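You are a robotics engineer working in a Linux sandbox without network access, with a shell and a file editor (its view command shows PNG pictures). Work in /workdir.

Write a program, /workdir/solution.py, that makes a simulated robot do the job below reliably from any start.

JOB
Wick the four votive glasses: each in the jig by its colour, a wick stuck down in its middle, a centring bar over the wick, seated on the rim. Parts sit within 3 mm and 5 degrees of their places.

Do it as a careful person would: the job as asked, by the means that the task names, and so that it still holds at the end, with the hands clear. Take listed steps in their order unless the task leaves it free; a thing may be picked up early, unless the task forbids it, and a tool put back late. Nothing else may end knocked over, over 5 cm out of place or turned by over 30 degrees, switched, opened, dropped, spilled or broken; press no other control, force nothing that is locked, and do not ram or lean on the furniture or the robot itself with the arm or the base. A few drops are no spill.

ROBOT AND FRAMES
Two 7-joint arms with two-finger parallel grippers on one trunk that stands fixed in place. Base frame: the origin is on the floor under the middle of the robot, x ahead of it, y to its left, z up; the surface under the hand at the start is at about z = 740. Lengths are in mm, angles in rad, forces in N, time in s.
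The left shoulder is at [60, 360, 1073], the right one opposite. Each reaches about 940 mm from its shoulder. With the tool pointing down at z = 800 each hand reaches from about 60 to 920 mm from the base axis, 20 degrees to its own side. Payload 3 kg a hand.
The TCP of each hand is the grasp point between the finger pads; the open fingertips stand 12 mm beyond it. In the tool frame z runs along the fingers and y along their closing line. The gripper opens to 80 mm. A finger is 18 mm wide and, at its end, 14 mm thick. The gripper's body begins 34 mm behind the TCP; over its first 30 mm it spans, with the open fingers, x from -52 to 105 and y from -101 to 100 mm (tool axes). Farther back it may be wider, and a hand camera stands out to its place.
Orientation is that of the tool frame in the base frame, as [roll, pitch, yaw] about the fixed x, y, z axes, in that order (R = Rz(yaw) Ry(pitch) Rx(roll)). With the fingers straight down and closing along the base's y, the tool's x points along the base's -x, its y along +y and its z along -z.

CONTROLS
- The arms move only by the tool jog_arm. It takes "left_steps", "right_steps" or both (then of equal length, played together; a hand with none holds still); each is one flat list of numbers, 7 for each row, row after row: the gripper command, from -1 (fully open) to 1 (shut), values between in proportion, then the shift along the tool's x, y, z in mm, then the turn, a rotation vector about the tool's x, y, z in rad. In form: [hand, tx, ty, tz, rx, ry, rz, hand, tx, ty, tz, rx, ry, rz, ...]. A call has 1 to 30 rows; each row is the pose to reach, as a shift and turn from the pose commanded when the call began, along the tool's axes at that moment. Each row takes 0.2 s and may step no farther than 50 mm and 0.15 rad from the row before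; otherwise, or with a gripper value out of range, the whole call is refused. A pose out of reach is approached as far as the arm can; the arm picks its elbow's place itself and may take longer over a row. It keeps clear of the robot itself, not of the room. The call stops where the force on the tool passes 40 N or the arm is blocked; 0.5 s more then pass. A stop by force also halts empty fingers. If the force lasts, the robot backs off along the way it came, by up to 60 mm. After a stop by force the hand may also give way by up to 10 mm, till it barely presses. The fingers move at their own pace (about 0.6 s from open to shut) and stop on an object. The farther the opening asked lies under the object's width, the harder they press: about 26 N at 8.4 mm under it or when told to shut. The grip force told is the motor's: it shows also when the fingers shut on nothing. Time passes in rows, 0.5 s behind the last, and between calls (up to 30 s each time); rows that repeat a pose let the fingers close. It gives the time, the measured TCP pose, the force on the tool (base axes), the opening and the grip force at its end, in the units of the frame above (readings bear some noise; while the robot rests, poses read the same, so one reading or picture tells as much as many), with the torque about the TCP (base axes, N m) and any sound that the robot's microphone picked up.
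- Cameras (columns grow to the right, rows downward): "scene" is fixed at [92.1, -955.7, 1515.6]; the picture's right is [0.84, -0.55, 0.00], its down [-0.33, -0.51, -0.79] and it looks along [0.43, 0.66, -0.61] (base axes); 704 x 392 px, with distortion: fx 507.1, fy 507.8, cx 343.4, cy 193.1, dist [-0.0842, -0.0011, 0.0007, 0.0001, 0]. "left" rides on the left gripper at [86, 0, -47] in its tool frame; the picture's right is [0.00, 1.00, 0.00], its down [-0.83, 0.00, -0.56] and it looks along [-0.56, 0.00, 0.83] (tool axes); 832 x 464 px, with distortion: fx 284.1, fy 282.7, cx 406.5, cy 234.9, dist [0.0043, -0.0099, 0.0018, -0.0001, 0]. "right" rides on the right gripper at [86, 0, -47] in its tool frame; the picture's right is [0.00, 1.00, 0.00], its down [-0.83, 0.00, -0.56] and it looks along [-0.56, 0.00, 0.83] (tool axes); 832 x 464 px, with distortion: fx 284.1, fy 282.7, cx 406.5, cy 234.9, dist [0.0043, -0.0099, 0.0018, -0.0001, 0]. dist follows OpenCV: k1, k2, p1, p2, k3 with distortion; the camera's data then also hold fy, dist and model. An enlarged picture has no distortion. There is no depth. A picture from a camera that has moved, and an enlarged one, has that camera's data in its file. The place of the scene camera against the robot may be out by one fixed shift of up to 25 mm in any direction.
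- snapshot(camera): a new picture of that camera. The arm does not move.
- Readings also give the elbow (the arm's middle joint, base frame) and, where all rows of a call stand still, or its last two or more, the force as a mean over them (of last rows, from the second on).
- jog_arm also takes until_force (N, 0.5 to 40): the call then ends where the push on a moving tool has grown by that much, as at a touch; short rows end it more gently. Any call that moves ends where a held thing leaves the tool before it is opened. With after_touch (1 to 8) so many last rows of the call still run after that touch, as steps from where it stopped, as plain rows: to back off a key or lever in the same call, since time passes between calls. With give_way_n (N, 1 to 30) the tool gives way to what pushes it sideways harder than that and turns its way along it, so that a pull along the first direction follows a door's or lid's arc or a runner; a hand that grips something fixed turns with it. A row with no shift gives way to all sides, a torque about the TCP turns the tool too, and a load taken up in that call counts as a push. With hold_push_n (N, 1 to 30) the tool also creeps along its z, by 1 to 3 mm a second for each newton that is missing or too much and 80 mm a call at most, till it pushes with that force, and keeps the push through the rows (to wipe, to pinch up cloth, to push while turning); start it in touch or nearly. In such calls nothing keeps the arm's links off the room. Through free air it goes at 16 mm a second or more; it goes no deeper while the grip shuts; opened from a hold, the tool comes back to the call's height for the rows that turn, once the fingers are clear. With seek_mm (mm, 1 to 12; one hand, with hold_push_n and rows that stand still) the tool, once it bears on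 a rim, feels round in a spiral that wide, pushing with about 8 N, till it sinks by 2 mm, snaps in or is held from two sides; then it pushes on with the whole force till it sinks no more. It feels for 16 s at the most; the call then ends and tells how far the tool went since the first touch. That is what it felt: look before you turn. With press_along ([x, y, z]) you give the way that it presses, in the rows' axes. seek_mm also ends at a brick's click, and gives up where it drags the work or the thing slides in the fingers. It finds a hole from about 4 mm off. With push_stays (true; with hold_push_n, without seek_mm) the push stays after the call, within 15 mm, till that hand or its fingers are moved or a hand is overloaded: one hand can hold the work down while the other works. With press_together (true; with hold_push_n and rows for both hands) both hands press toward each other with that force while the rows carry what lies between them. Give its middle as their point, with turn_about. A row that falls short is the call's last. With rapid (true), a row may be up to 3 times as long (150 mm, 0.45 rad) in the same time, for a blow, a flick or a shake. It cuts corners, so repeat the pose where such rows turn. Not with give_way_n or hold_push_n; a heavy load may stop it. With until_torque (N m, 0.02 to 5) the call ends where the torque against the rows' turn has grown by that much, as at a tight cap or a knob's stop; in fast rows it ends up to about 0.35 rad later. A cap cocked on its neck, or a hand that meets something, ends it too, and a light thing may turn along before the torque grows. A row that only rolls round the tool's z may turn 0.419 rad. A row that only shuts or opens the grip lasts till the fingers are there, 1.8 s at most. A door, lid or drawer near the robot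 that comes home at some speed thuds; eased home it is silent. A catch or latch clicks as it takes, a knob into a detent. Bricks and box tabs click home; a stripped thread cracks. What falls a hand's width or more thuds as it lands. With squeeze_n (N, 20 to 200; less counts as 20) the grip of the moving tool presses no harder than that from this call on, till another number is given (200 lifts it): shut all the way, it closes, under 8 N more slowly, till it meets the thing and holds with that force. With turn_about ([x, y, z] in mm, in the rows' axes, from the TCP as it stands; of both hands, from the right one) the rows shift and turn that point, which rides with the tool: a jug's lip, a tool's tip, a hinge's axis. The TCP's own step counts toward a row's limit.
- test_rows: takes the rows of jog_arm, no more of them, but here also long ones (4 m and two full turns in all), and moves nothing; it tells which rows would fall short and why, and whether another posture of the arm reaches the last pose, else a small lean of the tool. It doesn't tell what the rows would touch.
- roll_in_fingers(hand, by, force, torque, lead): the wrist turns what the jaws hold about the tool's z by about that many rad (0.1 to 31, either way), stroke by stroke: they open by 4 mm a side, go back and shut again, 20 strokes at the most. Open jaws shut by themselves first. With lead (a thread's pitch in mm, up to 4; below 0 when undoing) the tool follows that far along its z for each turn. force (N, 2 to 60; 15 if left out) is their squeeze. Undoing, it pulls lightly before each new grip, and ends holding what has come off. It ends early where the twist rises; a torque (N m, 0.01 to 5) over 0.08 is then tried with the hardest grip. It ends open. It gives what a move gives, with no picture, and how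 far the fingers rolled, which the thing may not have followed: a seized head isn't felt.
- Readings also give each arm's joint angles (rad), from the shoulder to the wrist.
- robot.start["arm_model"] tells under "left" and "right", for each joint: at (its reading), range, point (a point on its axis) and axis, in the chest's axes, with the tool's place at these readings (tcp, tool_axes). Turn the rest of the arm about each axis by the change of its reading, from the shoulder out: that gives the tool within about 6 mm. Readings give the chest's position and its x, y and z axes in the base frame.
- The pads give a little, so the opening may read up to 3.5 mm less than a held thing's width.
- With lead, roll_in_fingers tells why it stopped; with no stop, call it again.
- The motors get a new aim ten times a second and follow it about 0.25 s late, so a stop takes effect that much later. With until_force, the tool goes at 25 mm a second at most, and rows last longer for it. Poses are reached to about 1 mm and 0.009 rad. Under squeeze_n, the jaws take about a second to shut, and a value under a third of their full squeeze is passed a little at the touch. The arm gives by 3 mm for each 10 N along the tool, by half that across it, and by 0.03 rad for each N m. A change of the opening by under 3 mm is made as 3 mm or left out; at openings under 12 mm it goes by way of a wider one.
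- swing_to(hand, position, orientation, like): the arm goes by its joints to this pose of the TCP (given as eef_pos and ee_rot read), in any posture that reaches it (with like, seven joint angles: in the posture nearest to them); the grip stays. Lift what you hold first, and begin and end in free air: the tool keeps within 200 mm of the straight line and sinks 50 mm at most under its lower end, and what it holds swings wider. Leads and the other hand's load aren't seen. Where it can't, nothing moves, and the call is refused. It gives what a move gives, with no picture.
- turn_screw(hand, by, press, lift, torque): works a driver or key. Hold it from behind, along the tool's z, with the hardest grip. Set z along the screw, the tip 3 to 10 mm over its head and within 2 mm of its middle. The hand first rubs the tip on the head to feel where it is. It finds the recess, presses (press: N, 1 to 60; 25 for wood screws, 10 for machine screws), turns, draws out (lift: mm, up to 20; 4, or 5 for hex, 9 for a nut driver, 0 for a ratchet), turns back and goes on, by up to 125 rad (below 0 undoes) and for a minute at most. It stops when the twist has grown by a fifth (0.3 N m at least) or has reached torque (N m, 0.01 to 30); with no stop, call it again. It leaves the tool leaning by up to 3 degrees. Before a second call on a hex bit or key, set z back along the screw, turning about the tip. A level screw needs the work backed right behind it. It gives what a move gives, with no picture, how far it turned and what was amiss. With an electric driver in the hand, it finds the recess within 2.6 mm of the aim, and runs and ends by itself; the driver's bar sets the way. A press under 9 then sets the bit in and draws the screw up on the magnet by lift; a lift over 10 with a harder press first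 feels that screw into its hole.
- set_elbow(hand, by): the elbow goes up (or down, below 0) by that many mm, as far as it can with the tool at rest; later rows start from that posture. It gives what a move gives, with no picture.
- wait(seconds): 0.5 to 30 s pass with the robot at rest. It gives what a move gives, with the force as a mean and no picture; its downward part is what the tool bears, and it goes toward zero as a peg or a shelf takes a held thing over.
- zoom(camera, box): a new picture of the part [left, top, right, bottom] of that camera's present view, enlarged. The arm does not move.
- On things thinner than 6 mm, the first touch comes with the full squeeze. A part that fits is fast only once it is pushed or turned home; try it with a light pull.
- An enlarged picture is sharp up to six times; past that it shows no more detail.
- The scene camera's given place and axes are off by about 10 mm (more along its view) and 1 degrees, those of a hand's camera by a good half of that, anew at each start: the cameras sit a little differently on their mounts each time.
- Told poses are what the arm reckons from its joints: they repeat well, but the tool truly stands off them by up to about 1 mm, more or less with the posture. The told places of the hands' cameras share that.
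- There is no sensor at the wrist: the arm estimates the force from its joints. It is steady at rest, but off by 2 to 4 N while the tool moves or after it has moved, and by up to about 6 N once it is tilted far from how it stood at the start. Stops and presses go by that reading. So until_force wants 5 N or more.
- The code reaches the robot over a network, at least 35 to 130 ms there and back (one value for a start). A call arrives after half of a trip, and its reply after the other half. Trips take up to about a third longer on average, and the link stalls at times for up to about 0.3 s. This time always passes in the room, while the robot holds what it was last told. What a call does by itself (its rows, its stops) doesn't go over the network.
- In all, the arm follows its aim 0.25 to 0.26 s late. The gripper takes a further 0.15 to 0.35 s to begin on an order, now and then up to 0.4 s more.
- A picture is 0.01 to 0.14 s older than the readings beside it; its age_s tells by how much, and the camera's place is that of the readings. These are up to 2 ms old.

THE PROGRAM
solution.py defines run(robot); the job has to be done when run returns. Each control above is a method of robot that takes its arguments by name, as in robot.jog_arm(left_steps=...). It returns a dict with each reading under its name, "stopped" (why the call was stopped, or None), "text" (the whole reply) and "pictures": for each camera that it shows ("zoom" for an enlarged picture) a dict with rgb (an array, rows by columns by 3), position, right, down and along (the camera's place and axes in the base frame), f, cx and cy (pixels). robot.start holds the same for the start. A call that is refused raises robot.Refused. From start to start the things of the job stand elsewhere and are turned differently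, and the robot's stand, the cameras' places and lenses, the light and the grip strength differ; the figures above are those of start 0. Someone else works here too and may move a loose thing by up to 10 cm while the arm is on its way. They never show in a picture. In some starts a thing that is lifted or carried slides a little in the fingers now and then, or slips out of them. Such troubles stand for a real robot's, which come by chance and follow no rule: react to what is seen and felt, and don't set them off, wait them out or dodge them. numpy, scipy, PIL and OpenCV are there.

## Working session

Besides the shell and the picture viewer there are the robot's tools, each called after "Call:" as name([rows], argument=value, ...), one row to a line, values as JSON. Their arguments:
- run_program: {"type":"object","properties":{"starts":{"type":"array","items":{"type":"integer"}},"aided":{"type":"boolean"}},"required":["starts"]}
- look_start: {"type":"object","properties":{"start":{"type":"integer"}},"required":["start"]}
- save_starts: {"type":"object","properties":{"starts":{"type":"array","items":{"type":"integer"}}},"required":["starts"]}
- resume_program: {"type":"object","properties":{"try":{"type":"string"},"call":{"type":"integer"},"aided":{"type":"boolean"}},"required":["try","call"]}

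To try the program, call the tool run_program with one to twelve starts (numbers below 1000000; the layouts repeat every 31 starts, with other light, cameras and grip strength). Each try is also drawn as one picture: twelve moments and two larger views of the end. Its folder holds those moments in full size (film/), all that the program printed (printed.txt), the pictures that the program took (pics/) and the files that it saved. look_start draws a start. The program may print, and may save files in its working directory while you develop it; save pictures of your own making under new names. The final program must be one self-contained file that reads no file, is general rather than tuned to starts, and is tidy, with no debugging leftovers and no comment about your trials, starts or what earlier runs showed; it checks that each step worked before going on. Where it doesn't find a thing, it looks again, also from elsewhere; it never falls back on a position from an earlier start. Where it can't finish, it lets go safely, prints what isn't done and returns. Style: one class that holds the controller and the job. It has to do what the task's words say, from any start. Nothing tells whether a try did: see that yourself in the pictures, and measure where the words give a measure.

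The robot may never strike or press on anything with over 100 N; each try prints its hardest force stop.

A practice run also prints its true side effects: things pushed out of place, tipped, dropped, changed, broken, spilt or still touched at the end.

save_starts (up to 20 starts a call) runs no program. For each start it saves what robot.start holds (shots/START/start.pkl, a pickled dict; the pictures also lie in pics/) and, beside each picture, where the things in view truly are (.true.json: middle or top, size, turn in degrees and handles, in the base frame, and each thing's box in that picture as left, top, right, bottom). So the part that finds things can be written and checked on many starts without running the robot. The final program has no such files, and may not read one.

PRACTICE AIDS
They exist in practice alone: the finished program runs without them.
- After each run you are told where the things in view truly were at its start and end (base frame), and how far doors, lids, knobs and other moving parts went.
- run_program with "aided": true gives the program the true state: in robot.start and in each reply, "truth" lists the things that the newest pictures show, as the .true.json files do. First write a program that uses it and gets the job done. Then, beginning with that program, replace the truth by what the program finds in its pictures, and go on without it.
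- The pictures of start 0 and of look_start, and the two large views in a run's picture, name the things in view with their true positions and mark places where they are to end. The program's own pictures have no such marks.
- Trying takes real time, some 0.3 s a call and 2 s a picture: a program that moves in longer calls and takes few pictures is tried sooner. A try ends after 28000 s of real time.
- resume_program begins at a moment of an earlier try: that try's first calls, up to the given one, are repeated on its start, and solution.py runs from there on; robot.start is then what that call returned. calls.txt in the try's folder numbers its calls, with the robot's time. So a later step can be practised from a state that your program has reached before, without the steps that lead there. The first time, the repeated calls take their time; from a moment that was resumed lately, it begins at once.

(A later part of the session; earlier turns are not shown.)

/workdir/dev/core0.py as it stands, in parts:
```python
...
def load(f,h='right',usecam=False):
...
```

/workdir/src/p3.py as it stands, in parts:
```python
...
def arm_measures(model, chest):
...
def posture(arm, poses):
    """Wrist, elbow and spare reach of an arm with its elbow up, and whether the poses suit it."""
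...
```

```bash
cd /workdir; sed -n 420,820p src/p4.py
```

```text
            "wick": (pinched_wick_outline, (1, 2, 0.012, 1),
                     [(0.1, 0.1, 0.4, 2), (0.1, 24, 0.4, 2)]),
            "bar": (bar_outline, (1.2, 1.2, 0.04, 2),
                    [(12, 6, 0.25, 0.9), (30, 12, 0.6, 0.9)]),
        }[held.kind]

        # A freer fit is believed only if it is clearly the better one.
        fits = [fit([view], shape, frame, spans, steps) for spans in guesses]
        found = fits[np.argmax([f.support - 0.13 * k for k, f in enumerate(fits)])]
        if held.kind == "glass" and found is fits[0] and found.support > 0.3:
            return
        if found.support < 0.45:
            raise Setback(f"the {held.kind} has shifted too far in the fingers")
        held.R, held.p = view.R.T @ found.R, (found.p - view.p) @ view.R

    # ------------------------------------------------------------ taking and leaving

    def best_grasp(self, hand, thing, without=()):
        best = None
        for group in grasps(thing):
            limit = best.cost - group.cost if best else np.inf
            if limit > 0.25 and (found := self.handiest(hand, group.poses, group.opening,
                                                        [thing, *without], limit)):
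                best = Record(pose=found.pose, cost=found.cost + group.cost,
                              width=group.width, opening=group.opening)
        return best

    def pick(self, hand, thing):
        """Hover over a loose thing, measure it from close by and take it."""
        self.make_way_for(hand)
        hover = 38 if thing.kind == "bar" else 48
        for looks in range(4):
            grasp = self.best_grasp(hand, thing)
            if grasp is None:
                raise Setback(f"the {hand} hand cannot get at a {thing.kind}")
            above = raised(grasp.pose, hover)
            if looks and np.abs((above - self.pose(hand)) * (1, 1, 1, 30, 30, 30)).max() < 7:
                break
            self.travel(hand, above, grasp.opening)
            view = self.look(hand, [thing.p, grasp.pose[:3]], 30 if thing.kind == "wick" else 48)
            if not (self.sight(view, thing) or self.sight_fallen(view, thing)):
                self.forget(thing)
                raise Setback(f"a {thing.kind} is no longer where it was seen", thing.p)
        self.add_move(hand, raised(above, -12))
        self.seize(hand, thing, grasp)

    def pick_again(self, hand, pocket, kind):
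        """Take hold of a part where it sits in the jig."""
        thing = pocket.parts[kind]
        grasp = self.best_grasp(hand, thing, pocket.parts.values())
        if grasp is None:
            raise Setback(f"the {hand} hand cannot get at the {kind} at the {pocket.colour} pocket")
        self.make_way_for(hand)
        self.travel(hand, raised(grasp.pose, 44), grasp.opening)
        self.seize(hand, thing, grasp)

    def seize(self, hand, thing, grasp):
        arm = self.arms[hand]
        self.forget(thing)
        self.add_move(hand, grasp.pose, 12.0)
        if thing.kind == "glass" and self.go(hand, until_force=10):
            raise Setback("the fingers came down on something", thing.p)
        self.set_opening(hand, 0)
        if not max(grasp.width - 4, 0.4) < self.width(hand) < grasp.width + 1.5:
            self.set_opening(hand, grasp.opening)
            raise Setback(f"the fingers did not close on the {thing.kind}", thing.p)

        # Shutting the fingers has centred and squared the thing between them.
        R, p = self.measured(hand)
        crosswise = turn(UP, np.pi / 2 if grasp.width == 2 * BAR_HALF[0] else 0.0)
        axis = UP if grasp.width == 2 * BAR_HALF[1] else thing.R[:, 2]
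        standing = tool_axes((0, 0, 0, 0, lean_to_stand(axis @ arm.R), 0))
        arm.held = Record(kind=thing.kind, colour=thing.colour, width=grasp.width,
                          R=standing.T @ crosswise, p=(thing.p - p) @ R * (1, 0, 1))

    def forget(self, thing):
        self.loose = [t for t in self.loose if t is not thing]
        for pocket in self.pockets:
            pocket.parts = {kind: t for kind, t in pocket.parts.items() if t is not thing}

    def check_hold(self, hand):
        arm = self.arms[hand]
        if arm.held and self.width(hand) < max(arm.held.width - 6, 0.4):
            kind, arm.held = arm.held.kind, None
            raise Setback(f"a {kind} slipped out of the fingers", arm.p)

    def poses_to_set(self, hand, spot, yaws):
        """The poses that set the held thing down on a spot, one for each yaw of the hand."""
        held = self.arms[hand].held
        way = way_to_set(held.kind, held.R[:, 2])
        poses = grid([0], [0], [0], yaws, [way.lean], [0]).reshape(-1, 6)
        half_foot = BAR_HALF[1] if held.kind == "bar" else GLASS_RADIUS
        propped = half_foot * (1 if way.lying else np.sin(way.tilt))
        poses[:, :3] = spot + propped * UP - tool_axes(poses) @ held.p
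        return poses

    def release_opening(self, hand):
        return min(self.arms[hand].held.width + 12, FULL_OPENING)

    def best_setting(self, hand, spot, without=(), square=False):
        """The best of those poses, or None; if `square`, the thing is set square to the jig."""
        yaws = ALL_YAWS
        if square:
            crosswise = np.pi / 2 * (self.arms[hand].held.width > 2 * BAR_HALF[1])
            yaws = wrap(heading(self.jig.R) + crosswise, np.pi) + np.pi * np.arange(-1, 2)
        best = self.handiest(hand, self.poses_to_set(hand, spot, yaws),
                             self.release_opening(hand), without)
        return best.pose if best else None

    def let_go(self, hand, rise):
        """Open the fingers and rise clear; gives the thing as it was left."""
        arm, (R, p) = self.arms[hand], self.measured(hand)
        opening, held, arm.held = self.release_opening(hand), arm.held, None
        self.set_opening(hand, opening)
        self.add_move(hand, raised(self.pose(hand), 8))
        self.add_move(hand, raised(self.pose(hand), rise - 8), 25.0)
        self.go(hand, slack=20.0)  # After a push the commanded pose lies under the measured one.
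        return Record(kind=held.kind, colour=held.colour, R=turn(UP, heading(R @ held.R)),
                      p=p + R @ held.p)

    def set_aside(self, hand):
        """Put the held thing on free table before the jig, where the right hand reaches it."""
        held = self.arms[hand].held
        lying = way_to_set(held.kind, held.R[:, 2]).lying
        spots = self.jig.p + grid(np.arange(-210, -100, 20.0), np.arange(-300, 241, 20.0),
                                  [0]).reshape(-1, 3)
        room = np.min([gaps_to_block(spots, block) for block in self.blocks()], 0)
        reach = np.max([np.linalg.norm((spots - self.arms[h].shoulder)[:, :2], axis=1)
                        for h in (hand, "right")], 0)
        cost = (np.linalg.norm(spots - self.arms[hand].p, axis=1) + 10 * np.maximum(80 - room, 0)
                + 5 * np.maximum(reach - 700, 0) + 5 * np.maximum(spots[:, 1] - 20, 0))
        square = lying or held.kind == "bar"
        for k in np.argsort(cost):
            pose = self.best_setting(hand, spots[k], square=square) if room[k] > 45 else None
            if pose is not None:
                break
        else:
            raise Setback(f"there is no free place for a {held.kind}")
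        self.travel(hand, raised(pose, 25))
        self.lower(hand, 33)
        thing = self.let_go(hand, 48)
        if lying:
            raise Setback(f"a {held.kind} could not be stood up at one go", thing.p)
        thing.p[2] = TABLE_Z
        self.loose.append(thing)

    # ------------------------------------------------------------ the steps

    def seat_of(self, pocket, jig):
        return jig.p + jig.R @ (POCKET_X, pocket.y, POCKET_FLOOR)

    def aim(self, hand, spot, above, step=10.0):
        """Queue the held thing upright to `above` mm over a spot; gives the pose that sets it."""
        pose = self.poses_to_set(hand, spot, [self.pose(hand)[3]])[0]
        self.add_move(hand, raised(pose, above), step)
        return pose

    def settle(self, pocket, good):
        """Note how a step checks out. It is repeated till it does, but twice at the most."""
        checks = pocket.checks[pocket.stage]
        checks.append(bool(good))
        if good or checks.count(False) > 2:
            pocket.stage += 1

    def none_in_reach(self, kind):
        """Doubt what was seen of a kind, so that it is looked for afresh."""
        doubted = [t for t in self.loose if t.kind == kind]
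        self.loose = [t for t in self.loose if t.kind != kind]
        return Setback(f"no {kind} was found within reach", doubted[0].p if doubted else None)

    def take_easiest(self, kind):
        options = [(self.best_grasp("right", t), t) for t in self.loose if t.kind == kind]
        options = [(grasp.cost + t.p[0] / 1000, t) for grasp, t in options if grasp]
        if not options:
            raise self.none_in_reach(kind)
        _, thing = min(options, key=lambda option: option[0])
        self.pick("right", thing)
        return thing

    def sight_rim(self, view, glass, shape=rim_outline):
        return adopt(glass, [fit([view], shape, sliding(glass.p), (4, 4), (0.7, 0.7))], 0.4)

    def seat_glass(self, pockets):
        options = []
        for pocket, glass, hand in itertools.product(pockets, self.loose, HANDS):
            if glass.colour != pocket.colour or (hand == "right" and glass.p[1] > 110):
                continue
            grasp = self.best_grasp(hand, glass)
            span = self.seat_of(pocket, self.jig) - self.arms[hand].shoulder
            direct = np.linalg.norm(span[:2]) < 780 and upright(glass)
            in_the_way = self.on_fixture(glass.p) or not upright(glass)
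            if grasp:
                cost = grasp.cost + glass.p[0] / 300 - 0.6 * direct - 20 * in_the_way
                options.append((cost, pocket, glass, hand, direct))
        if not options:
            raise self.none_in_reach("glass")
        _, pocket, glass, hand, direct = min(options, key=lambda option: option[0])
        arm = self.arms[hand]
        self.pick(hand, glass)
        seat = self.seat_of(pocket, arm.jig)
        pose = self.best_setting(hand, seat) if direct else None
        if pose is None:
            self.set_aside(hand)
            return
        depth = JIG_HEIGHT - POCKET_FLOOR
        self.travel(hand, raised(pose, depth + 27))
        view = self.look(hand)
        jig = fit([view], jig_outline, sliding(arm.jig.p, arm.jig.R), (3, 3), (1, 1))
        self.sight_held(view, arm.held)
        if jig.support > 0.3:
            seat = self.seat_of(pocket, jig)
        pose = self.aim(hand, seat, depth + 5)
        self.go(hand)
        self.lower(hand, depth + 12)
        for feeling in ({}, {"seek_mm": 3}, {"seek_mm": 5}):
            if self.measured(hand)[1][2] > pose[2] + 3.5:
                self.press(hand, 12, 8, **feeling)
        if self.measured(hand)[1][2] > pose[2] + 9:
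            raise Setback(f"the {pocket.colour} glass did not go into its pocket")
        glass = self.let_go(hand, 55)
        glass.p = seat
        if not (self.sight_rim(self.look(hand, seat + GLASS_HEIGHT * UP, 45), glass)
                and np.linalg.norm(glass.p - seat) < 2.5):
            raise Setback(f"the {pocket.colour} glass does not sit in its pocket", seat)
        pocket.parts["glass"] = glass
        self.settle(pocket, True)

    def stick_wick(self, pockets):
        """Press a wick's tab onto the middle of a glass's floor, or shift one that is off it."""
        hand, pocket = "right", pockets[-1]
        arm, glass = self.arms[hand], pocket.parts["glass"]
        floor, depth = GLASS_FLOOR * UP, GLASS_HEIGHT - GLASS_FLOOR
        if "wick" in pocket.parts:
            self.pick_again(hand, pocket, "wick")
            self.add_move(hand, raised(self.pose(hand), 8))
            self.aim(hand, glass.p + floor, 8)
        else:
            self.take_easiest("wick")
            pose = self.best_setting(hand, glass.p + floor, [glass])
            if pose is None:
                self.set_aside(hand)
                return
            self.travel(hand, raised(pose, depth + 20))
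            view = self.look(hand, [glass.p + GLASS_HEIGHT * UP, arm.p - 35 * UP], 34)
            if not self.sight_rim(view, glass):
                raise Setback(f"the {pocket.colour} glass is not in its pocket")
            self.sight_held(view, arm.held)
            pose = self.aim(hand, glass.p + floor, depth + 12)
            self.add_move(hand, raised(pose, 12), 12.0)
        self.go(hand)
        self.set_wick_down(hand, pocket)

    def set_wick_down(self, hand, pocket):
        glass = pocket.parts["glass"]
        unloaded = self.reading[f"{hand}_contact_force"][2]
        if not self.lower(hand, 24, 5.5):
            raise Setback("the wick did not come down on the floor of the glass")
        pressed = any(self.press(hand, WICK_PRESS, 7) - unloaded > WICK_PRESS - 4 for _ in range(3))
        wick = pocket.parts["wick"] = self.let_go(hand, 48)
        view = self.look(hand, [glass.p + GLASS_HEIGHT * UP, wick.p + WICK_HEIGHT * UP], 30)
        self.sight_rim(view, glass)
        end = fit([view], wick_end_outline, sliding(glass.p + GLASS_FLOOR * UP),
                  (14, 14), (0.5, 0.5))
        if end.support > 0.5:
            wick.p = end.p
        self.settle(pocket, pressed and end.support > 0.5 and apart(wick, glass) < 2.4)

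    def bring_bars_near(self):
        """Bars that can only be reached with a slanting hand are laid nearer to the jig."""
        for bar in [t for t in self.loose if t.kind == "bar"]:
            grasp = self.best_grasp("right", bar, self.loose)
            awkward = grasp and not suits_laying(grasp.width, grasp.pose)
            if awkward and self.best_grasp("right", bar):
                self.pick("right", bar)
                self.set_aside("right")

    def lay_bar(self, pockets):
        """Thread a bar over a wick and seat it on the rim, or right one that lies askew."""
        hand, pocket = "right", pockets[-1]
        arm, glass, wick = self.arms[hand], pocket.parts["glass"], pocket.parts["wick"]
        rest = (GLASS_HEIGHT - BAR_BOSS) * UP
        if "bar" in pocket.parts:
            self.pick_again(hand, pocket, "bar")
            self.add_move(hand, raised(self.pose(hand), 8))
            yaw = self.pose(hand)[3]
            yaw += wrap(heading(self.jig.R) - yaw, np.pi)
            pose = self.poses_to_set(hand, glass.p + rest, [yaw])[0]
            self.add_move(hand, raised(pose, 8), 5.0)
            self.go(hand)
        else:
            bar = self.take_easiest("bar")
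            pose = self.best_setting(hand, glass.p + rest, [glass, wick], square=True)
            if pose is None or not (upright(bar) and suits_laying(arm.held.width, pose)):
                self.set_aside(hand)
                return
            depth = GLASS_FLOOR + WICK_HEIGHT - rest[2]
            self.travel(hand, raised(pose, depth + 14))
            self.sight_held(self.look(hand, [glass.p + rest, arm.p], 38), arm.held)
            pose = self.aim(hand, glass.p + rest, depth + 8, 7.0)
            if self.lower(hand, depth, 7.0, 5.0) and arm.p[2] > pose[2] + 15:
                raise Setback("the wick did not pass through the bar")
        seated = any(self.press(hand, BAR_PRESS, 7) > BAR_PRESS / 2 for _ in range(3))
        if not seated or abs(self.measured(hand)[1][2] - pose[2]) > 8:
            raise Setback("the bar did not come down on the rim")
        bar = pocket.parts["bar"] = self.let_go(hand, 54)
        bar.p[2] = glass.p[2] + rest[2]
        self.check_bar(self.look(hand, [bar.p, wick.p + WICK_HEIGHT * UP], 42), pocket)

    def check_bar(self, view, pocket):
        glass, bar = pocket.parts["glass"], pocket.parts["bar"]
        self.sight_rim(view, glass, bridged_rim_outline)
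        self.settle(pocket, self.sight(view, bar, 5) and apart(bar, glass) < 2.2
                    and abs(wrap(heading(bar.R) - heading(self.jig.R), np.pi)) < 0.06)

    def inspect(self):
        """Withdraw the hand and check all four from above."""
        seats = np.array([self.seat_of(pocket, self.jig) for pocket in self.pockets])
        self.travel("right", (*(seats.mean(0) + (-40, -40, 230)), 0, 0, 0))
        view = self.look("right", seats + GLASS_HEIGHT * UP, 45)
        for pocket in self.pockets:
            pocket.stage -= 1
            self.check_bar(view, pocket)

    # ------------------------------------------------------------ the whole

    def withdraw(self):
        """Lift both hands clear of the work, and put down what they hold."""
        for hand, arm in self.arms.items():
            arm.rows = []
            if arm.p[2] < TABLE_Z + 130:
                self.add_move(hand, raised(self.pose(hand), 40), 15.0)
                self.go(hand, slack=20.0)
            if arm.held:
                self.unwind(hand)
                self.set_aside(hand)

    def recover(self, setback):
        self.withdraw()
        if setback.near is not None:
            self.search(setback.near)
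        self.survey()

    def advance(self):
        """Take the next step: all the glasses first, then the wicks, then the bars."""
        stage = min(pocket.stage for pocket in self.pockets)
        waiting = [pocket for pocket in self.pockets if pocket.stage == stage]
        step = (self.seat_glass, self.stick_wick, self.lay_bar)[stage]
        if step == self.stick_wick and len(waiting) == len(self.pockets):
            self.bring_bars_near()
        step(waiting)
        if self.done():
            self.inspect()

    def done(self):
        return all(pocket.stage == len(STAGES) for pocket in self.pockets)

    def work(self):
        self.find_fixtures()
        self.survey()
        self.board = board_under([t.p for t in self.loose if t.kind == "wick"])
        setbacks, last = [], None
        for _ in range(40):
            try:
                if last:
                    self.recover(last)
                    last = None
                if self.done():
                    return
                self.advance()
            except Setback as setback:
                last = setback
                setbacks.append(str(setback))
                if setbacks.count(str(setback)) > 3 or len(setbacks) > 10:
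                    raise
                print(f"Trying again: {setback}.")
        raise Setback("too many steps had to be repeated")

    def run(self):
        try:
            self.work()
        except Setback as setback:
            print(f"Giving up: {setback}.")
            try:
                self.withdraw()
            except Setback as another:
                print(f"Could not withdraw: {another}.")
        undone = [f"{pocket.colour} {stage}" for pocket in self.pockets
                  for stage, checks in zip(STAGES, pocket.checks) if not any(checks[-1:])]
        if undone or not self.pockets:
            print(f"Not done: {', '.join(undone) or 'all of the job'}.")
        else:
            print("All four glasses are wicked.")


def run(robot):
    VotiveJob(robot).run()
```

```bash
cd /workdir; cat src/dbg.py; cat dev/ed.py dev/off.py dev/sb.sh
```

```text
# ---- development wrapper (not part of the final program)
import pickle as _pk, time as _time, traceback as _tb
np.set_printoptions(precision=2, suppress=True, linewidth=250)
_S = Record(log=None, calls=0, t=0, views=[], job=None, truth=None, t0=_time.time(), limit=17000)
def _log(*a):
    print(f"[{_S.calls} {_S.t:.1f}s r{_time.time() - _S.t0:.0f}]", *a, file=_S.log, flush=True)
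class _Proxy:
    def __init__(s, r): s._r = r; s.start = r.start; s.Refused = r.Refused
    def __getattr__(s, n):
        def f(**kw):
            _S.calls += 1
            if _time.time() - _S.t0 > _S.limit: raise KeyboardInterrupt('real-time guard')
            r = getattr(s._r, n)(**kw)
            _S.t = r.get('time_s', _S.t)
            if n in ('snapshot', 'zoom'): _S.truth = r.get('truth')
            else:
                x = [l for l in r['text'].split('\n') if not l.startswith(('left_', 'right_', 'chest', 'time', 'right joints', 'left joints'))]
                h = kw.get('hand') or ('left' if 'left_steps' in kw else 'right')
                o = {k: v for k, v in kw.items() if not k.endswith(('steps', 'along'))}
                _log('  jog', h, len(kw.get(h + '_steps', [])) // 7, o or '', r.get(h + '_eef_pos'), 'F', r.get(h + '_contact_force'), 'w', r.get(h + '_gripper_width'), r.get(h + '_gripper_force'), 'q', np.array(r.get(h + '_joint angles')), *[('TOUCH' if 'as much as was asked' in l else 'MSG ' + l) for l in x])
            return r
        return f
_mv = make_view
def make_view(picture, camera, opening):
    v = _mv(picture, camera, opening); v.n = _S.calls
    _S.views.append(dict(n=_S.calls, pic={k: x for k, x in picture.items() if k != 'rgb'}, offset=camera.offset, mount=camera.mount.copy(), table=getattr(camera, 'table', None), opening=opening, truth=_S.truth,
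        hand=[h for h in HANDS if _S.job.arms[h].camera is camera][0], held={h: a.held and dict(vars(a.held)) for h, a in _S.job.arms.items()}))
    v.truth = _S.truth
    return v
def _true(v, kind, R, p):
    T = [t for t in (getattr(v, 'truth', None) or []) if kind in t['name']]
    if not T: return ''
    c = p + R[:, 2] * {'glass': 31, 'wick': 46, 'bar': 8}[kind]
    t = min(T, key=lambda t: np.linalg.norm(c - t['centre']))
    return f"ERR {c - t['centre']} truetilt {t['tilt']}" + (f" dyaw {np.degrees(wrap(heading(R) - np.radians(t['yaw']), np.pi)):.1f}" if kind == 'bar' else '')
_fit = fit
def fit(views, shape, frame, spans, steps, *a, **k):
    import sys
    r = _fit(views, shape, frame, spans, steps, *a, **k)
    who = sys._getframe(1).f_code.co_name
    if who == 'find_mouth' or not who.startswith(('find', '<gen')):
        n = shape.__name__.split('_')[0]; kind = {'rim': 'glass', 'tab': 'wick', 'pinched': 'wick', 'upper': 'wick'}.get(n, n)
        _log(' fit', who, n, 'x', r.x, 'p', r.p, 'tilt %.1f yaw %.1f' % (np.degrees(np.arccos(np.clip(r.R[2, 2], -1, 1))), np.degrees(heading(r.R))), 'sup %.2f' % r.support, _true(views[0], kind, r.R, r.p) if kind in ('glass', 'wick', 'bar') else '')
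    return r
_fsg = find_stray_glass
def find_stray_glass(views, colour):
    t0 = _time.process_time(); g = _fsg(views, colour)
    T = [t for v in views for t in (v.truth or []) if colour in t['name']]
    _log('STRAY', colour, [v.n for v in views], g and (g.p + 31 * g.R[:, 2], 'tilt %.0f' % np.degrees(np.arccos(g.R[2, 2]))), 'true', T and (T[-1]['centre'], T[-1]['tilt']), 'cpu %.1f' % (_time.process_time() - t0)); return g
_cal = calibrate
def calibrate(s):
    r = _cal(s); m = s[0][0].camera.mount
    _log('calib', [len(j.dots) for _, j in s], m[:3], np.degrees(m[3:]), 'jig', r.p, '%.2f' % np.degrees(heading(r.R)), 'sup %.2f' % r.support); return r
def _d(x):
    if isinstance(x, Record): return f"{getattr(x, 'colour', '') or ''}{getattr(x, 'kind', '')}{getattr(x, 'p', '')}" if not hasattr(x, 'image') else 'view'
    if isinstance(x, (list, tuple)): return '[' + ' '.join(map(_d, x)) + ']'
    return str(x)
def _wrap(n):
    f = getattr(VotiveJob, n)
    def g(self, *a, **k):
        _log('>', n, *map(_d, a))
        try: r = f(self, *a, **k)
        except Setback as e:
            if not hasattr(e, 'seen'): _log('SETBACK', n, e); e.seen = 1
            raise
        if n == 'survey': _log('found', *[f"{_d(t)}{'' if t.R[2,2]>.9 else 'LYING'}{getattr(t,'merit',0):.2f}" for t in sorted(self.loose, key=lambda t: t.kind)])
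        if n == 'pick': _log('picked', self.pose(a[0]), 'held', self.arms[a[0]].held.p, 'w', self.width(a[0]))
        return r
    setattr(VotiveJob, n, g)
for _n in 'survey search pick pick_again set_aside seat_glass stick_wick lay_bar recover let_go inspect find_mouth search_jig'.split():
    if hasattr(VotiveJob, _n): _wrap(_n)
_trk = VotiveJob.track
def _track(self, hand, asked):
    R, p = self.measured(hand)
    _S.inno.append(np.r_[_S.calls, p - asked[:3], Rotation.from_matrix(R @ tool_axes(asked).T).as_rotvec(), bool(self.reading['stopped']), posture(self.arms[hand], asked[None]).roll[0] - self.reading[hand + '_joint angles'][6], posture(self.arms[hand], asked[None]).spare[0]])
    _trk(self, hand, asked)
VotiveJob.track = _track
_MODE = 'drop2'
_SPARED, _WHICH, _DROPS = 0, ('wick', 'bar'), 4
def _practice(robot):
    # practice with aid: wicks go back to the table, since a wick in a glass makes the simulator crawl
    _S.limit = 4000; _S.variant = int(robot.start['left_eef_pos'][0] * 10) % 4; _S.once = set()
    _bg, _down, _lay, _aim = VotiveJob.best_grasp, VotiveJob.set_wick_down, VotiveJob.lay_bar, VotiveJob.aim
    def first(k):
        if k in _S.once: return False
        _S.once.add(k); return True
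    def dry(s, h, pocket):
        s.add_move(h, raised(s.pose(h), 66), 14.0); s.go(h)
        s.set_aside(h); s.loose[-1].used = True
        pocket.parts['wick'] = Record(kind='ghost', colour=None, R=np.eye(3), p=pocket.parts['glass'].p + GLASS_FLOOR * UP)
        pocket.stage += 1
    VotiveJob.best_grasp = lambda s, h, t, *a: None if getattr(t, 'used', 0) else _bg(s, h, t, *a)
    if _MODE == 'drop2' and abs(robot.start['left_eef_pos'][0] - _SPARED) > 0.5:   # wicks or bars are let fall on their way
        rng = np.random.default_rng(int(robot.start['left_eef_pos'][0] * 10)); _go, _adv = VotiveJob.go, VotiveJob.advance
        which = _WHICH[_S.variant % len(_WHICH)]; _S.limit = 1300; _S.drops = 0
        def go(s, h, *a, **k):
            arm = s.arms[h]
            if arm.held and arm.held.kind == which and arm.held.width < 20 and not k and len(arm.rows) > 5 and _S.drops <= sum(p.stage > 1 + (which == 'bar') for p in s.pockets) and _S.drops < _DROPS:
                _S.drops += 1
                n = int(rng.integers(4, min(len(arm.rows) - 1, 11))); arm.rows = [r.copy() for r in arm.rows[:n + 3]]
                for r in arm.rows[n:]: r[6] = 40
                arm.held, arm.opening = None, 40; _log('DROP', which, n, arm.rows[n][:3])
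                try: _go(s, h)
                except Setback: pass
                s.ask('wait', seconds=1); s.add_move(h, raised(s.pose(h), 90), 45.0); _go(s, h); s.look(h)
                _log('LANDED', *[f"{t['centre']} tilt {t['tilt']};" for t in _S.truth if which in t['name']])
                raise Setback(f'dropped {which} {_S.drops}', arm.p)
            return _go(s, h, *a, **k)
        def adv(s):
            if min(k.stage for k in s.pockets) == 1 and which == 'bar':
                for k in s.pockets: k.stage = 2; k.parts['wick'] = Record(kind='ghost', colour=None, R=np.eye(3), p=k.parts['glass'].p + GLASS_FLOOR * UP)
            if min(k.stage for k in s.pockets) == 2 and which == 'wick':
                for k in s.pockets: k.stage = 3
            if not s.done(): _adv(s)
        VotiveJob.go, VotiveJob.advance = go, adv
    if _MODE in ('dry', 'drop2'):
        VotiveJob.set_wick_down = dry
    if _MODE == 'drop':   # glasses only; each is let fall once on its way
        rng = np.random.default_rng(int(robot.start['left_eef_pos'][0] * 10)); _go, _adv = VotiveJob.go, VotiveJob.advance
        def go(s, h, *a, **k):
            arm = s.arms[h]
            if robot.start['time_s'] < 1 and arm.held and not k and len(arm.rows) > 5 and first(arm.held.colour):
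                n = int(rng.integers(3, min(len(arm.rows) - 1, 9))); arm.rows = [r.copy() for r in arm.rows[:n + 3]]
                for r in arm.rows[n:]: r[6] = 66
                c = arm.held.colour; arm.held, arm.opening = None, 66; _log('DROP', n)
                try: _go(s, h)
                except Setback: pass
                raise Setback(f'dropped {c}', arm.p)
            return _go(s, h, *a, **k)
        def adv(s):
            for k in s.pockets: k.stage = 3 * (k.stage > 0)
            if not s.done(): _adv(s)
        VotiveJob.go, VotiveJob.advance = go, adv
    if _MODE == 'semi':   # one real wick and its bar only
        def down(s, h, pocket):
            if _S.variant == 0 and first('w'):
                _log('OFFSET wick'); s.add_move(h, s.pose(h) + (5, 3, 0, 0, 0, 0)); s.go(h)
            _down(s, h, pocket)
            if pocket.stage == 2:
                for k in s.pockets: k.stage = 2 if k is pocket else 3
        def aim(s, h, spot, *a):
            if _S.variant == 1 and s.arms[h].held.kind == 'bar' and first('b'):
                _log('OFFSET bar'); spot = spot + (3.2, 0, 0)
            return _aim(s, h, spot, *a)
        VotiveJob.set_wick_down, VotiveJob.aim, VotiveJob.inspect = down, aim, lambda s: None
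def run(robot):
    if 'truth' in robot.start: _practice(robot)
    _S.log = open('log.txt', 'w'); _S.inno = []; t0 = _time.time(); c0 = _time.process_time(); _log('clock', _time.strftime('%H:%M:%S'))
    try:
        _S.job = VotiveJob(_Proxy(robot)); _S.job.run()
    except Exception:
        _log(_tb.format_exc()); raise
    finally:
        j = _S.job
        _log('END', sum(len(k.parts) for k in j.pockets), 'real %.0f cpu %.0f' % (_time.time() - t0, _time.process_time() - c0))
        _pk.dump(dict(views=_S.views, inno=np.array(_S.inno), jig=j.jig and (j.jig.R, j.jig.p), leaflet=j.leaflet and (j.leaflet.R, j.leaflet.p), mounts={h: a.camera.mount for h, a in j.arms.items()}, tables={h: getattr(a.camera, 'table', None) for h, a in j.arms.items()},
                 parts=[{n: (t.R, t.p) for n, t in k.parts.items()} for k in j.pockets]), open('dbg.pkl', 'wb'))
def sub(path, *pairs):
    s=open(path).read()
    for a,b in zip(pairs[::2],pairs[1::2]):
        assert s.count(a)==1,(s.count(a),a)
        s=s.replace(a,b)
    open(path,'w').write(s)
import sys,os,glob,pickle,json,time
os.chdir('/workdir')
for k in '1234': exec(open(f'src/p{k}.py').read())
np.set_printoptions(precision=2,suppress=True,linewidth=200)
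class Run:
    def __init__(s,name,start='*'):
        s.dir=glob.glob(f'runs/{int(name):03d}_start{start}')[0]
        s.d=pickle.load(open(s.dir+'/dbg.pkl','rb'))
        files=sorted([f for f in glob.glob(s.dir+'/pics/*.png') if not os.path.basename(f).startswith('000')],key=lambda f:int(os.path.basename(f).split('_')[0]))
        files=files[len(files)-len(s.d['views']):]
        s.v={v['n']:dict(v,file=f) for v,f in zip(s.d['views'],files)}
    def view(s,n):
        m=s.v[n]; pic=dict(m['pic'],rgb=cv2.imread(m['file'])[...,::-1].copy())
        cam=Record(offset=m['offset'],mount=s.d['mounts'][m['hand']].copy(),table=s.d['tables'][m['hand']])
        v=make_view(pic,cam,m['opening']); v.rgb=pic['rgb']; v.truth=m['truth']; v.hand=m['hand']
        v.held=m['held'][m['hand']] and Record(**m['held'][m['hand']]); v.file=m['file']
        return v
def draw(v,items,img=None):
    img=v.rgb[...,::-1].copy() if img is None else img
    for k,(shape,R,p) in enumerate(items):
        px,_=image_outline(v,outline_in(v,shape,R,p),R,p)
        for q in px: cv2.circle(img,(int(q[0]*16),int(q[1]*16)),14,[(0,0,255),(255,0,0),(0,255,0),(0,255,255)][k%4],-1,cv2.LINE_AA,4)
    return img
#!/bin/bash
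# sb.sh run start pattern before after
grep -m1 -B${4:-8} -A${5:-8} "SETBACK.*$3" runs/0$1_start$2/log.txt | grep -v found | sed 's/ q \[[^]]*\]//; s/  */ /g' | cut -c1-${6:-170}; echo
```

```bash
cd /workdir; grep -n -A45 -m1 "SETBACK" runs/034_start452/log.txt | cut -c1-260
```

```text
130:[110 181.5s r229] SETBACK seat_glass a glass slipped out of the fingers
131-[110 181.5s r229] > recover a glass slipped out of the fingers
132-[110 181.5s r229] > search [ 723.  -201.2  886.3]
133-[111 183.9s r231]   jog right 9  [709.7, -203.6, 923.8] F [-0.2, -0.9, 0.0] w 79.4 0.0 q [-0.13  0.56  0.43  1.73 -0.3   0.9   0.91]
134-[112 186.4s r233]   jog right 9  [703.9, -205.7, 939.8] F [-0.6, 1.1, -0.8] w 79.4 0.0 q [-0.1   0.51  0.38  1.74 -0.23  0.94  1.34]
135-[114 188.8s r236]   jog right 8  [703.3, -205.7, 939.3] F [0.7, -2.2, 0.1] w 79.4 0.1 q [-0.21  0.54  0.52  1.74 -0.33  0.95  0.44]
136-[115 190.8s r239]   jog right 7  [703.4, -205.9, 940.7] F [1.6, -0.6, -0.7] w 79.4 0.0 q [-0.27  0.56  0.58  1.73 -0.36  0.96  0.22]
137-[117 193.2s r242]   jog right 8  [703.7, -205.7, 939.5] F [1.0, -1.3, 1.3] w 79.4 0.1 q [-0.38  0.61  0.72  1.73 -0.48  0.98 -0.68]
138-[118 195.2s r243]   jog right 7  [704.0, -206.5, 940.1] F [-1.2, 0.9, -0.9] w 79.4 0.1 q [-0.43  0.64  0.78  1.72 -0.52  1.   -0.89]
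139-[119 195.2s r254] STRAY yellow [113, 116, 119] (array([836.25, -25.55, 768.79]), 'tilt 90') true ([839.0, -24.0, 767.0], 90) cpu 9.1
140-[119 195.2s r254] > find_mouth right yellowglass[822.18   2.07 768.58]
141-[120 206.7s r261]   jog right 9  [748.8, -96.7, 882.3] F [-1.1, -0.3, 0.4] w 79.4 0.1 q [ 0.02  0.87  0.48  1.34 -0.42  1.04  0.29]
142-[121 208.9s r264]   jog right 9  [785.3, -6.4, 871.7] F [2.3, -0.5, -2.0] w 79.4 0.2 q [ 0.38  1.33  0.3   0.45 -0.29  1.39  1.16] MSG right hand out of reach, approached as far as the arm can: row 8 (row 8: the arm is stretched; short by 7.0 mm and 0.07 r
143-[121 208.9s r264] SETBACK find_mouth the right arm did not get there (it fell short)
144-[121 208.9s r264] > recover the right arm did not get there (it fell short)
145-[121 208.9s r264] > survey
146-[121 208.9s r264] found bar[ 620.88 -458.44  740.  ]2.51 bar[ 588.8  -561.01  740.  ]2.40 bar[ 561.4  -638.68  740.  ]2.06 bar[ 821.06 -702.76  740.  ]1.86 yellowglass[822.18   2.07 768.58]LYING0.00 wick[ 774.8  -451.69  744.  ]3.08 wick[ 722.16 -437.5   7
147-[121 208.9s r264] > seat_glass [yellow]
148-[121 208.9s r264] > pick right yellowglass[822.18   2.07 768.58]
149-[122 210.1s r265]   jog right 9  [785.9, -9.0, 872.1] F [0.2, 0.4, -2.7] w 71.8 0.0 q [ 0.38  1.32  0.29  0.45 -0.31  1.39  1.04] MSG right hand out of reach, approached as far as the arm can: row 2 (row 2: the arm is stretched; short by 5.0 mm and 0.122 r
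150-[122 210.1s r265] SETBACK pick the right arm did not get there (it fell short)
151-[122 210.1s r265] > recover the right arm did not get there (it fell short)
152-[122 210.1s r265] > survey
153-[122 210.1s r265] found bar[ 620.88 -458.44  740.  ]2.51 bar[ 588.8  -561.01  740.  ]2.40 bar[ 561.4  -638.68  740.  ]2.06 bar[ 821.06 -702.76  740.  ]1.86 yellowglass[822.18   2.07 768.58]LYING0.00 wick[ 774.8  -451.69  744.  ]3.08 wick[ 722.16 -437.5   7
154-[122 210.1s r265] > seat_glass [yellow]
155-[122 210.1s r265] > pick right yellowglass[822.18   2.07 768.58]
156-[123 211.0s r266]   jog right 8  [785.7, -10.0, 873.2] F [1.1, 2.6, -1.2] w 71.8 0.0 q [ 0.38  1.32  0.28  0.46 -0.31  1.39  0.99] MSG right hand out of reach, approached as far as the arm can: row 1 (row 1: the arm is stretched; short by 3.0 mm and 0.07 r
157-[123 211.0s r266] SETBACK pick the right arm did not get there (it fell short)
158-[123 211.0s r266] > recover the right arm did not get there (it fell short)
159-[123 211.0s r266] > survey
160-[123 211.0s r266] found bar[ 620.88 -458.44  740.  ]2.51 bar[ 588.8  -561.01  740.  ]2.40 bar[ 561.4  -638.68  740.  ]2.06 bar[ 821.06 -702.76  740.  ]1.86 yellowglass[822.18   2.07 768.58]LYING0.00 wick[ 774.8  -451.69  744.  ]3.08 wick[ 722.16 -437.5   7
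161-[123 211.0s r266] > seat_glass [yellow]
162-[123 211.0s r266] > pick right yellowglass[822.18   2.07 768.58]
163-[124 212.2s r268]   jog right 8  [786.5, -12.3, 871.6] F [0.1, 0.5, -1.2] w 71.8 0.0 q [ 0.39  1.34  0.28  0.42 -0.32  1.41  0.85] MSG right hand out of reach, approached as far as the arm can: row 2 (row 2: the arm is stretched; short by 5.0 mm and 0.122 
164-[124 212.2s r268] SETBACK pick the right arm did not get there (it fell short)
165-[124 212.2s r268] END 3 real 268 cpu 23
```

```bash
cd /workdir; cat dev/t_plan.py | head -50; echo ------; cat dev/t_roll.py; ls runs | tail -60 | tr '\n' ' '; nproc; python3 - <<'E'
exec(open('/workdir/dev/off.py').read())
st=pickle.load(open('shots/0/start.pkl','rb'))
arm=arm_measures(st['arm_model']['right'],st['chest position'])
print(posture(arm,np.array([[785.3,-6.4,871.7,1.2,0,0],[748.8,-96.7,882.3,0,0,0]])).spare)
import glob
I=np.vstack([pickle.load(open(f,'rb'))['inno'] for f in glob.glob('runs/03[1-4]_start*/dbg.pkl')])
for lo,hi in ((-50,0),(0,2),(2,4),(4,6),(6,10),(10,20)):
    m=(I[:,-1]>=lo)&(I[:,-1]<hi)&(I[:,7]==0)
    if m.any(): print(lo,hi,m.sum(),np.percentile(np.linalg.norm(I[m,1:4],axis=1),[50,90,100]))
E
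```

```text
import sys; sys.path.insert(0,'.')
for k in '1234': exec(open(f'src/p{k}.py').read())
import pickle,json,time
np.set_printoptions(precision=2,suppress=True,linewidth=200)
def mk(s):
    d=pickle.load(open(f'shots/{s}/start.pkl','rb'))
    job=VotiveJob(Record(start=d,snapshot=lambda camera:d))
    cam=job.arms['right'].camera; v=make_view(d['pictures']['right'],cam,80); cam.table=table_colour(v)
    job.jig=calibrate([(v,find_jig(v))]); job.leaflet=find_leaflet([v],job.jig)
    T={(t['name'],tuple(t['centre'])):t for c in ('scene','left','right') for t in json.load(open(f'shots/{s}/pics/000_{c}.true.json'))['things']}
    for t in T.values():
        k=t['name'].split()[-1]
        if k in('glass','wick','bar'): job.loose.append(Record(kind=k,colour=t['name'].split()[0] if k=='glass' else None,R=turn(UP,np.radians(t['yaw'])),p=np.r_[t['centre'][:2],t['foot_top_z'][0]]))
    return job
if __name__=='__main__':
  for s in range(31):
    job=mk(s); o=[]
    for kind in ('glass','wick','bar'):
        h='left' if kind=='glass' else 'right'
        for t in sorted([t for t in job.loose if t.kind==kind],key=lambda t:t.p[0]):
            t0=time.time(); g=job.best_grasp(h,t)
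            if g is None: o.append(f'{kind}{t.p[:2]} NONE')
            elif g.cost>1.3: o.append(f'{kind} w{g.width:.0f} y{np.degrees(g.pose[3]):.0f} l{np.degrees(g.pose[4]):.0f} t{np.degrees(g.pose[5]):.0f} {time.time()-t0:.1f}s sp{posture(job.arms[h],g.pose[None]).spare[0]:.0f} c{job.clearance(h,g.pose[None],g.opening,[t])[0]:.0f}')
            job.loose=[x for x in job.loose if x is not t]
        job.pockets=[Record(y=y,stage=0,parts={k:Record(kind=k,R=np.eye(3),p=job.jig.p+(8,y,z)) for k,z in (('glass',8),('wick',14))}) for y in POCKET_YS]
    if o: print(s,*o,sep=' | ')
------
exec(open('dev/off.py').read())
import re
for s in (451,452,456,457):
    r=Run(33,s)
    for l in open(r.dir+'/log.txt'):
        m=re.search(r'^\[(\d+) .*fit sight bar x \[([^\]]*)\] p \[([^\]]*)\].* yaw (\S+) sup (\S+).*truetilt (\d+)',l)
        if not m: continue
        x=np.array(m[2].split(),float); p=np.array(m[3].split(),float)-(*x[:2],0); yaw=np.radians(float(m[4]))-x[2]
        if p[2]>780 or (m[6]=='0' and s>452): continue
        v=r.view(int(m[1])); t0=time.time()
        F=[fit([v],bar_outline,rolling(p+8*UP,yaw,k*np.pi/2),(14,14,6,0.12),(1.5,1.5,3,0.04)) for k in range(4)]
        b=max(F,key=lambda f:f.support); c=b.p+8*b.R[:,2]; T=min([t for t in v.truth if 'bar' in t['name']],key=lambda t:np.linalg.norm(c-t['centre']))
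        print(s,m[1],'true',m[6],np.array([f.support for f in F]),c-T['centre'],'%.1fs'%(time.time()-t0))
        if m[1] in('192','157'): cv2.imwrite(f'/tmp/r{m[1]}.png',draw(v,[(bar_outline,b.R,b.p)]))
025_start430 025_start431 025_start432 025_start433 026_start422 026_start424 026_start425 026_start426 026_start427 026_start429 026_start430 026_start433 026_start434 026_start435 026_start436 026_start437 027_start426 028_start424 029_start425 030_start438 030_start439 030_start440 030_start441 030_start442 030_start443 030_start444 030_start445 030_start446 030_start447 031_start500 031_start501 031_start502 031_start503 031_start504 031_start505 031_start506 031_start507 031_start508 031_start509 031_start510 031_start511 033_start450 033_start451 033_start452 033_start453 033_start454 033_start455 033_start456 033_start457 033_start508 034_start450 034_start451 034_start452 034_start453 034_start455 034_start456 034_start457 034_start458 034_start459 034_start460 2
[ 0.31 69.62]
-50 0 1 [21.01 21.01 21.01]
2 4 1 [24.67 24.67 24.67]
6 10 5 [ 1.03 14.84 23.69]
10 20 53 [ 0.59  1.17 23.29]
```

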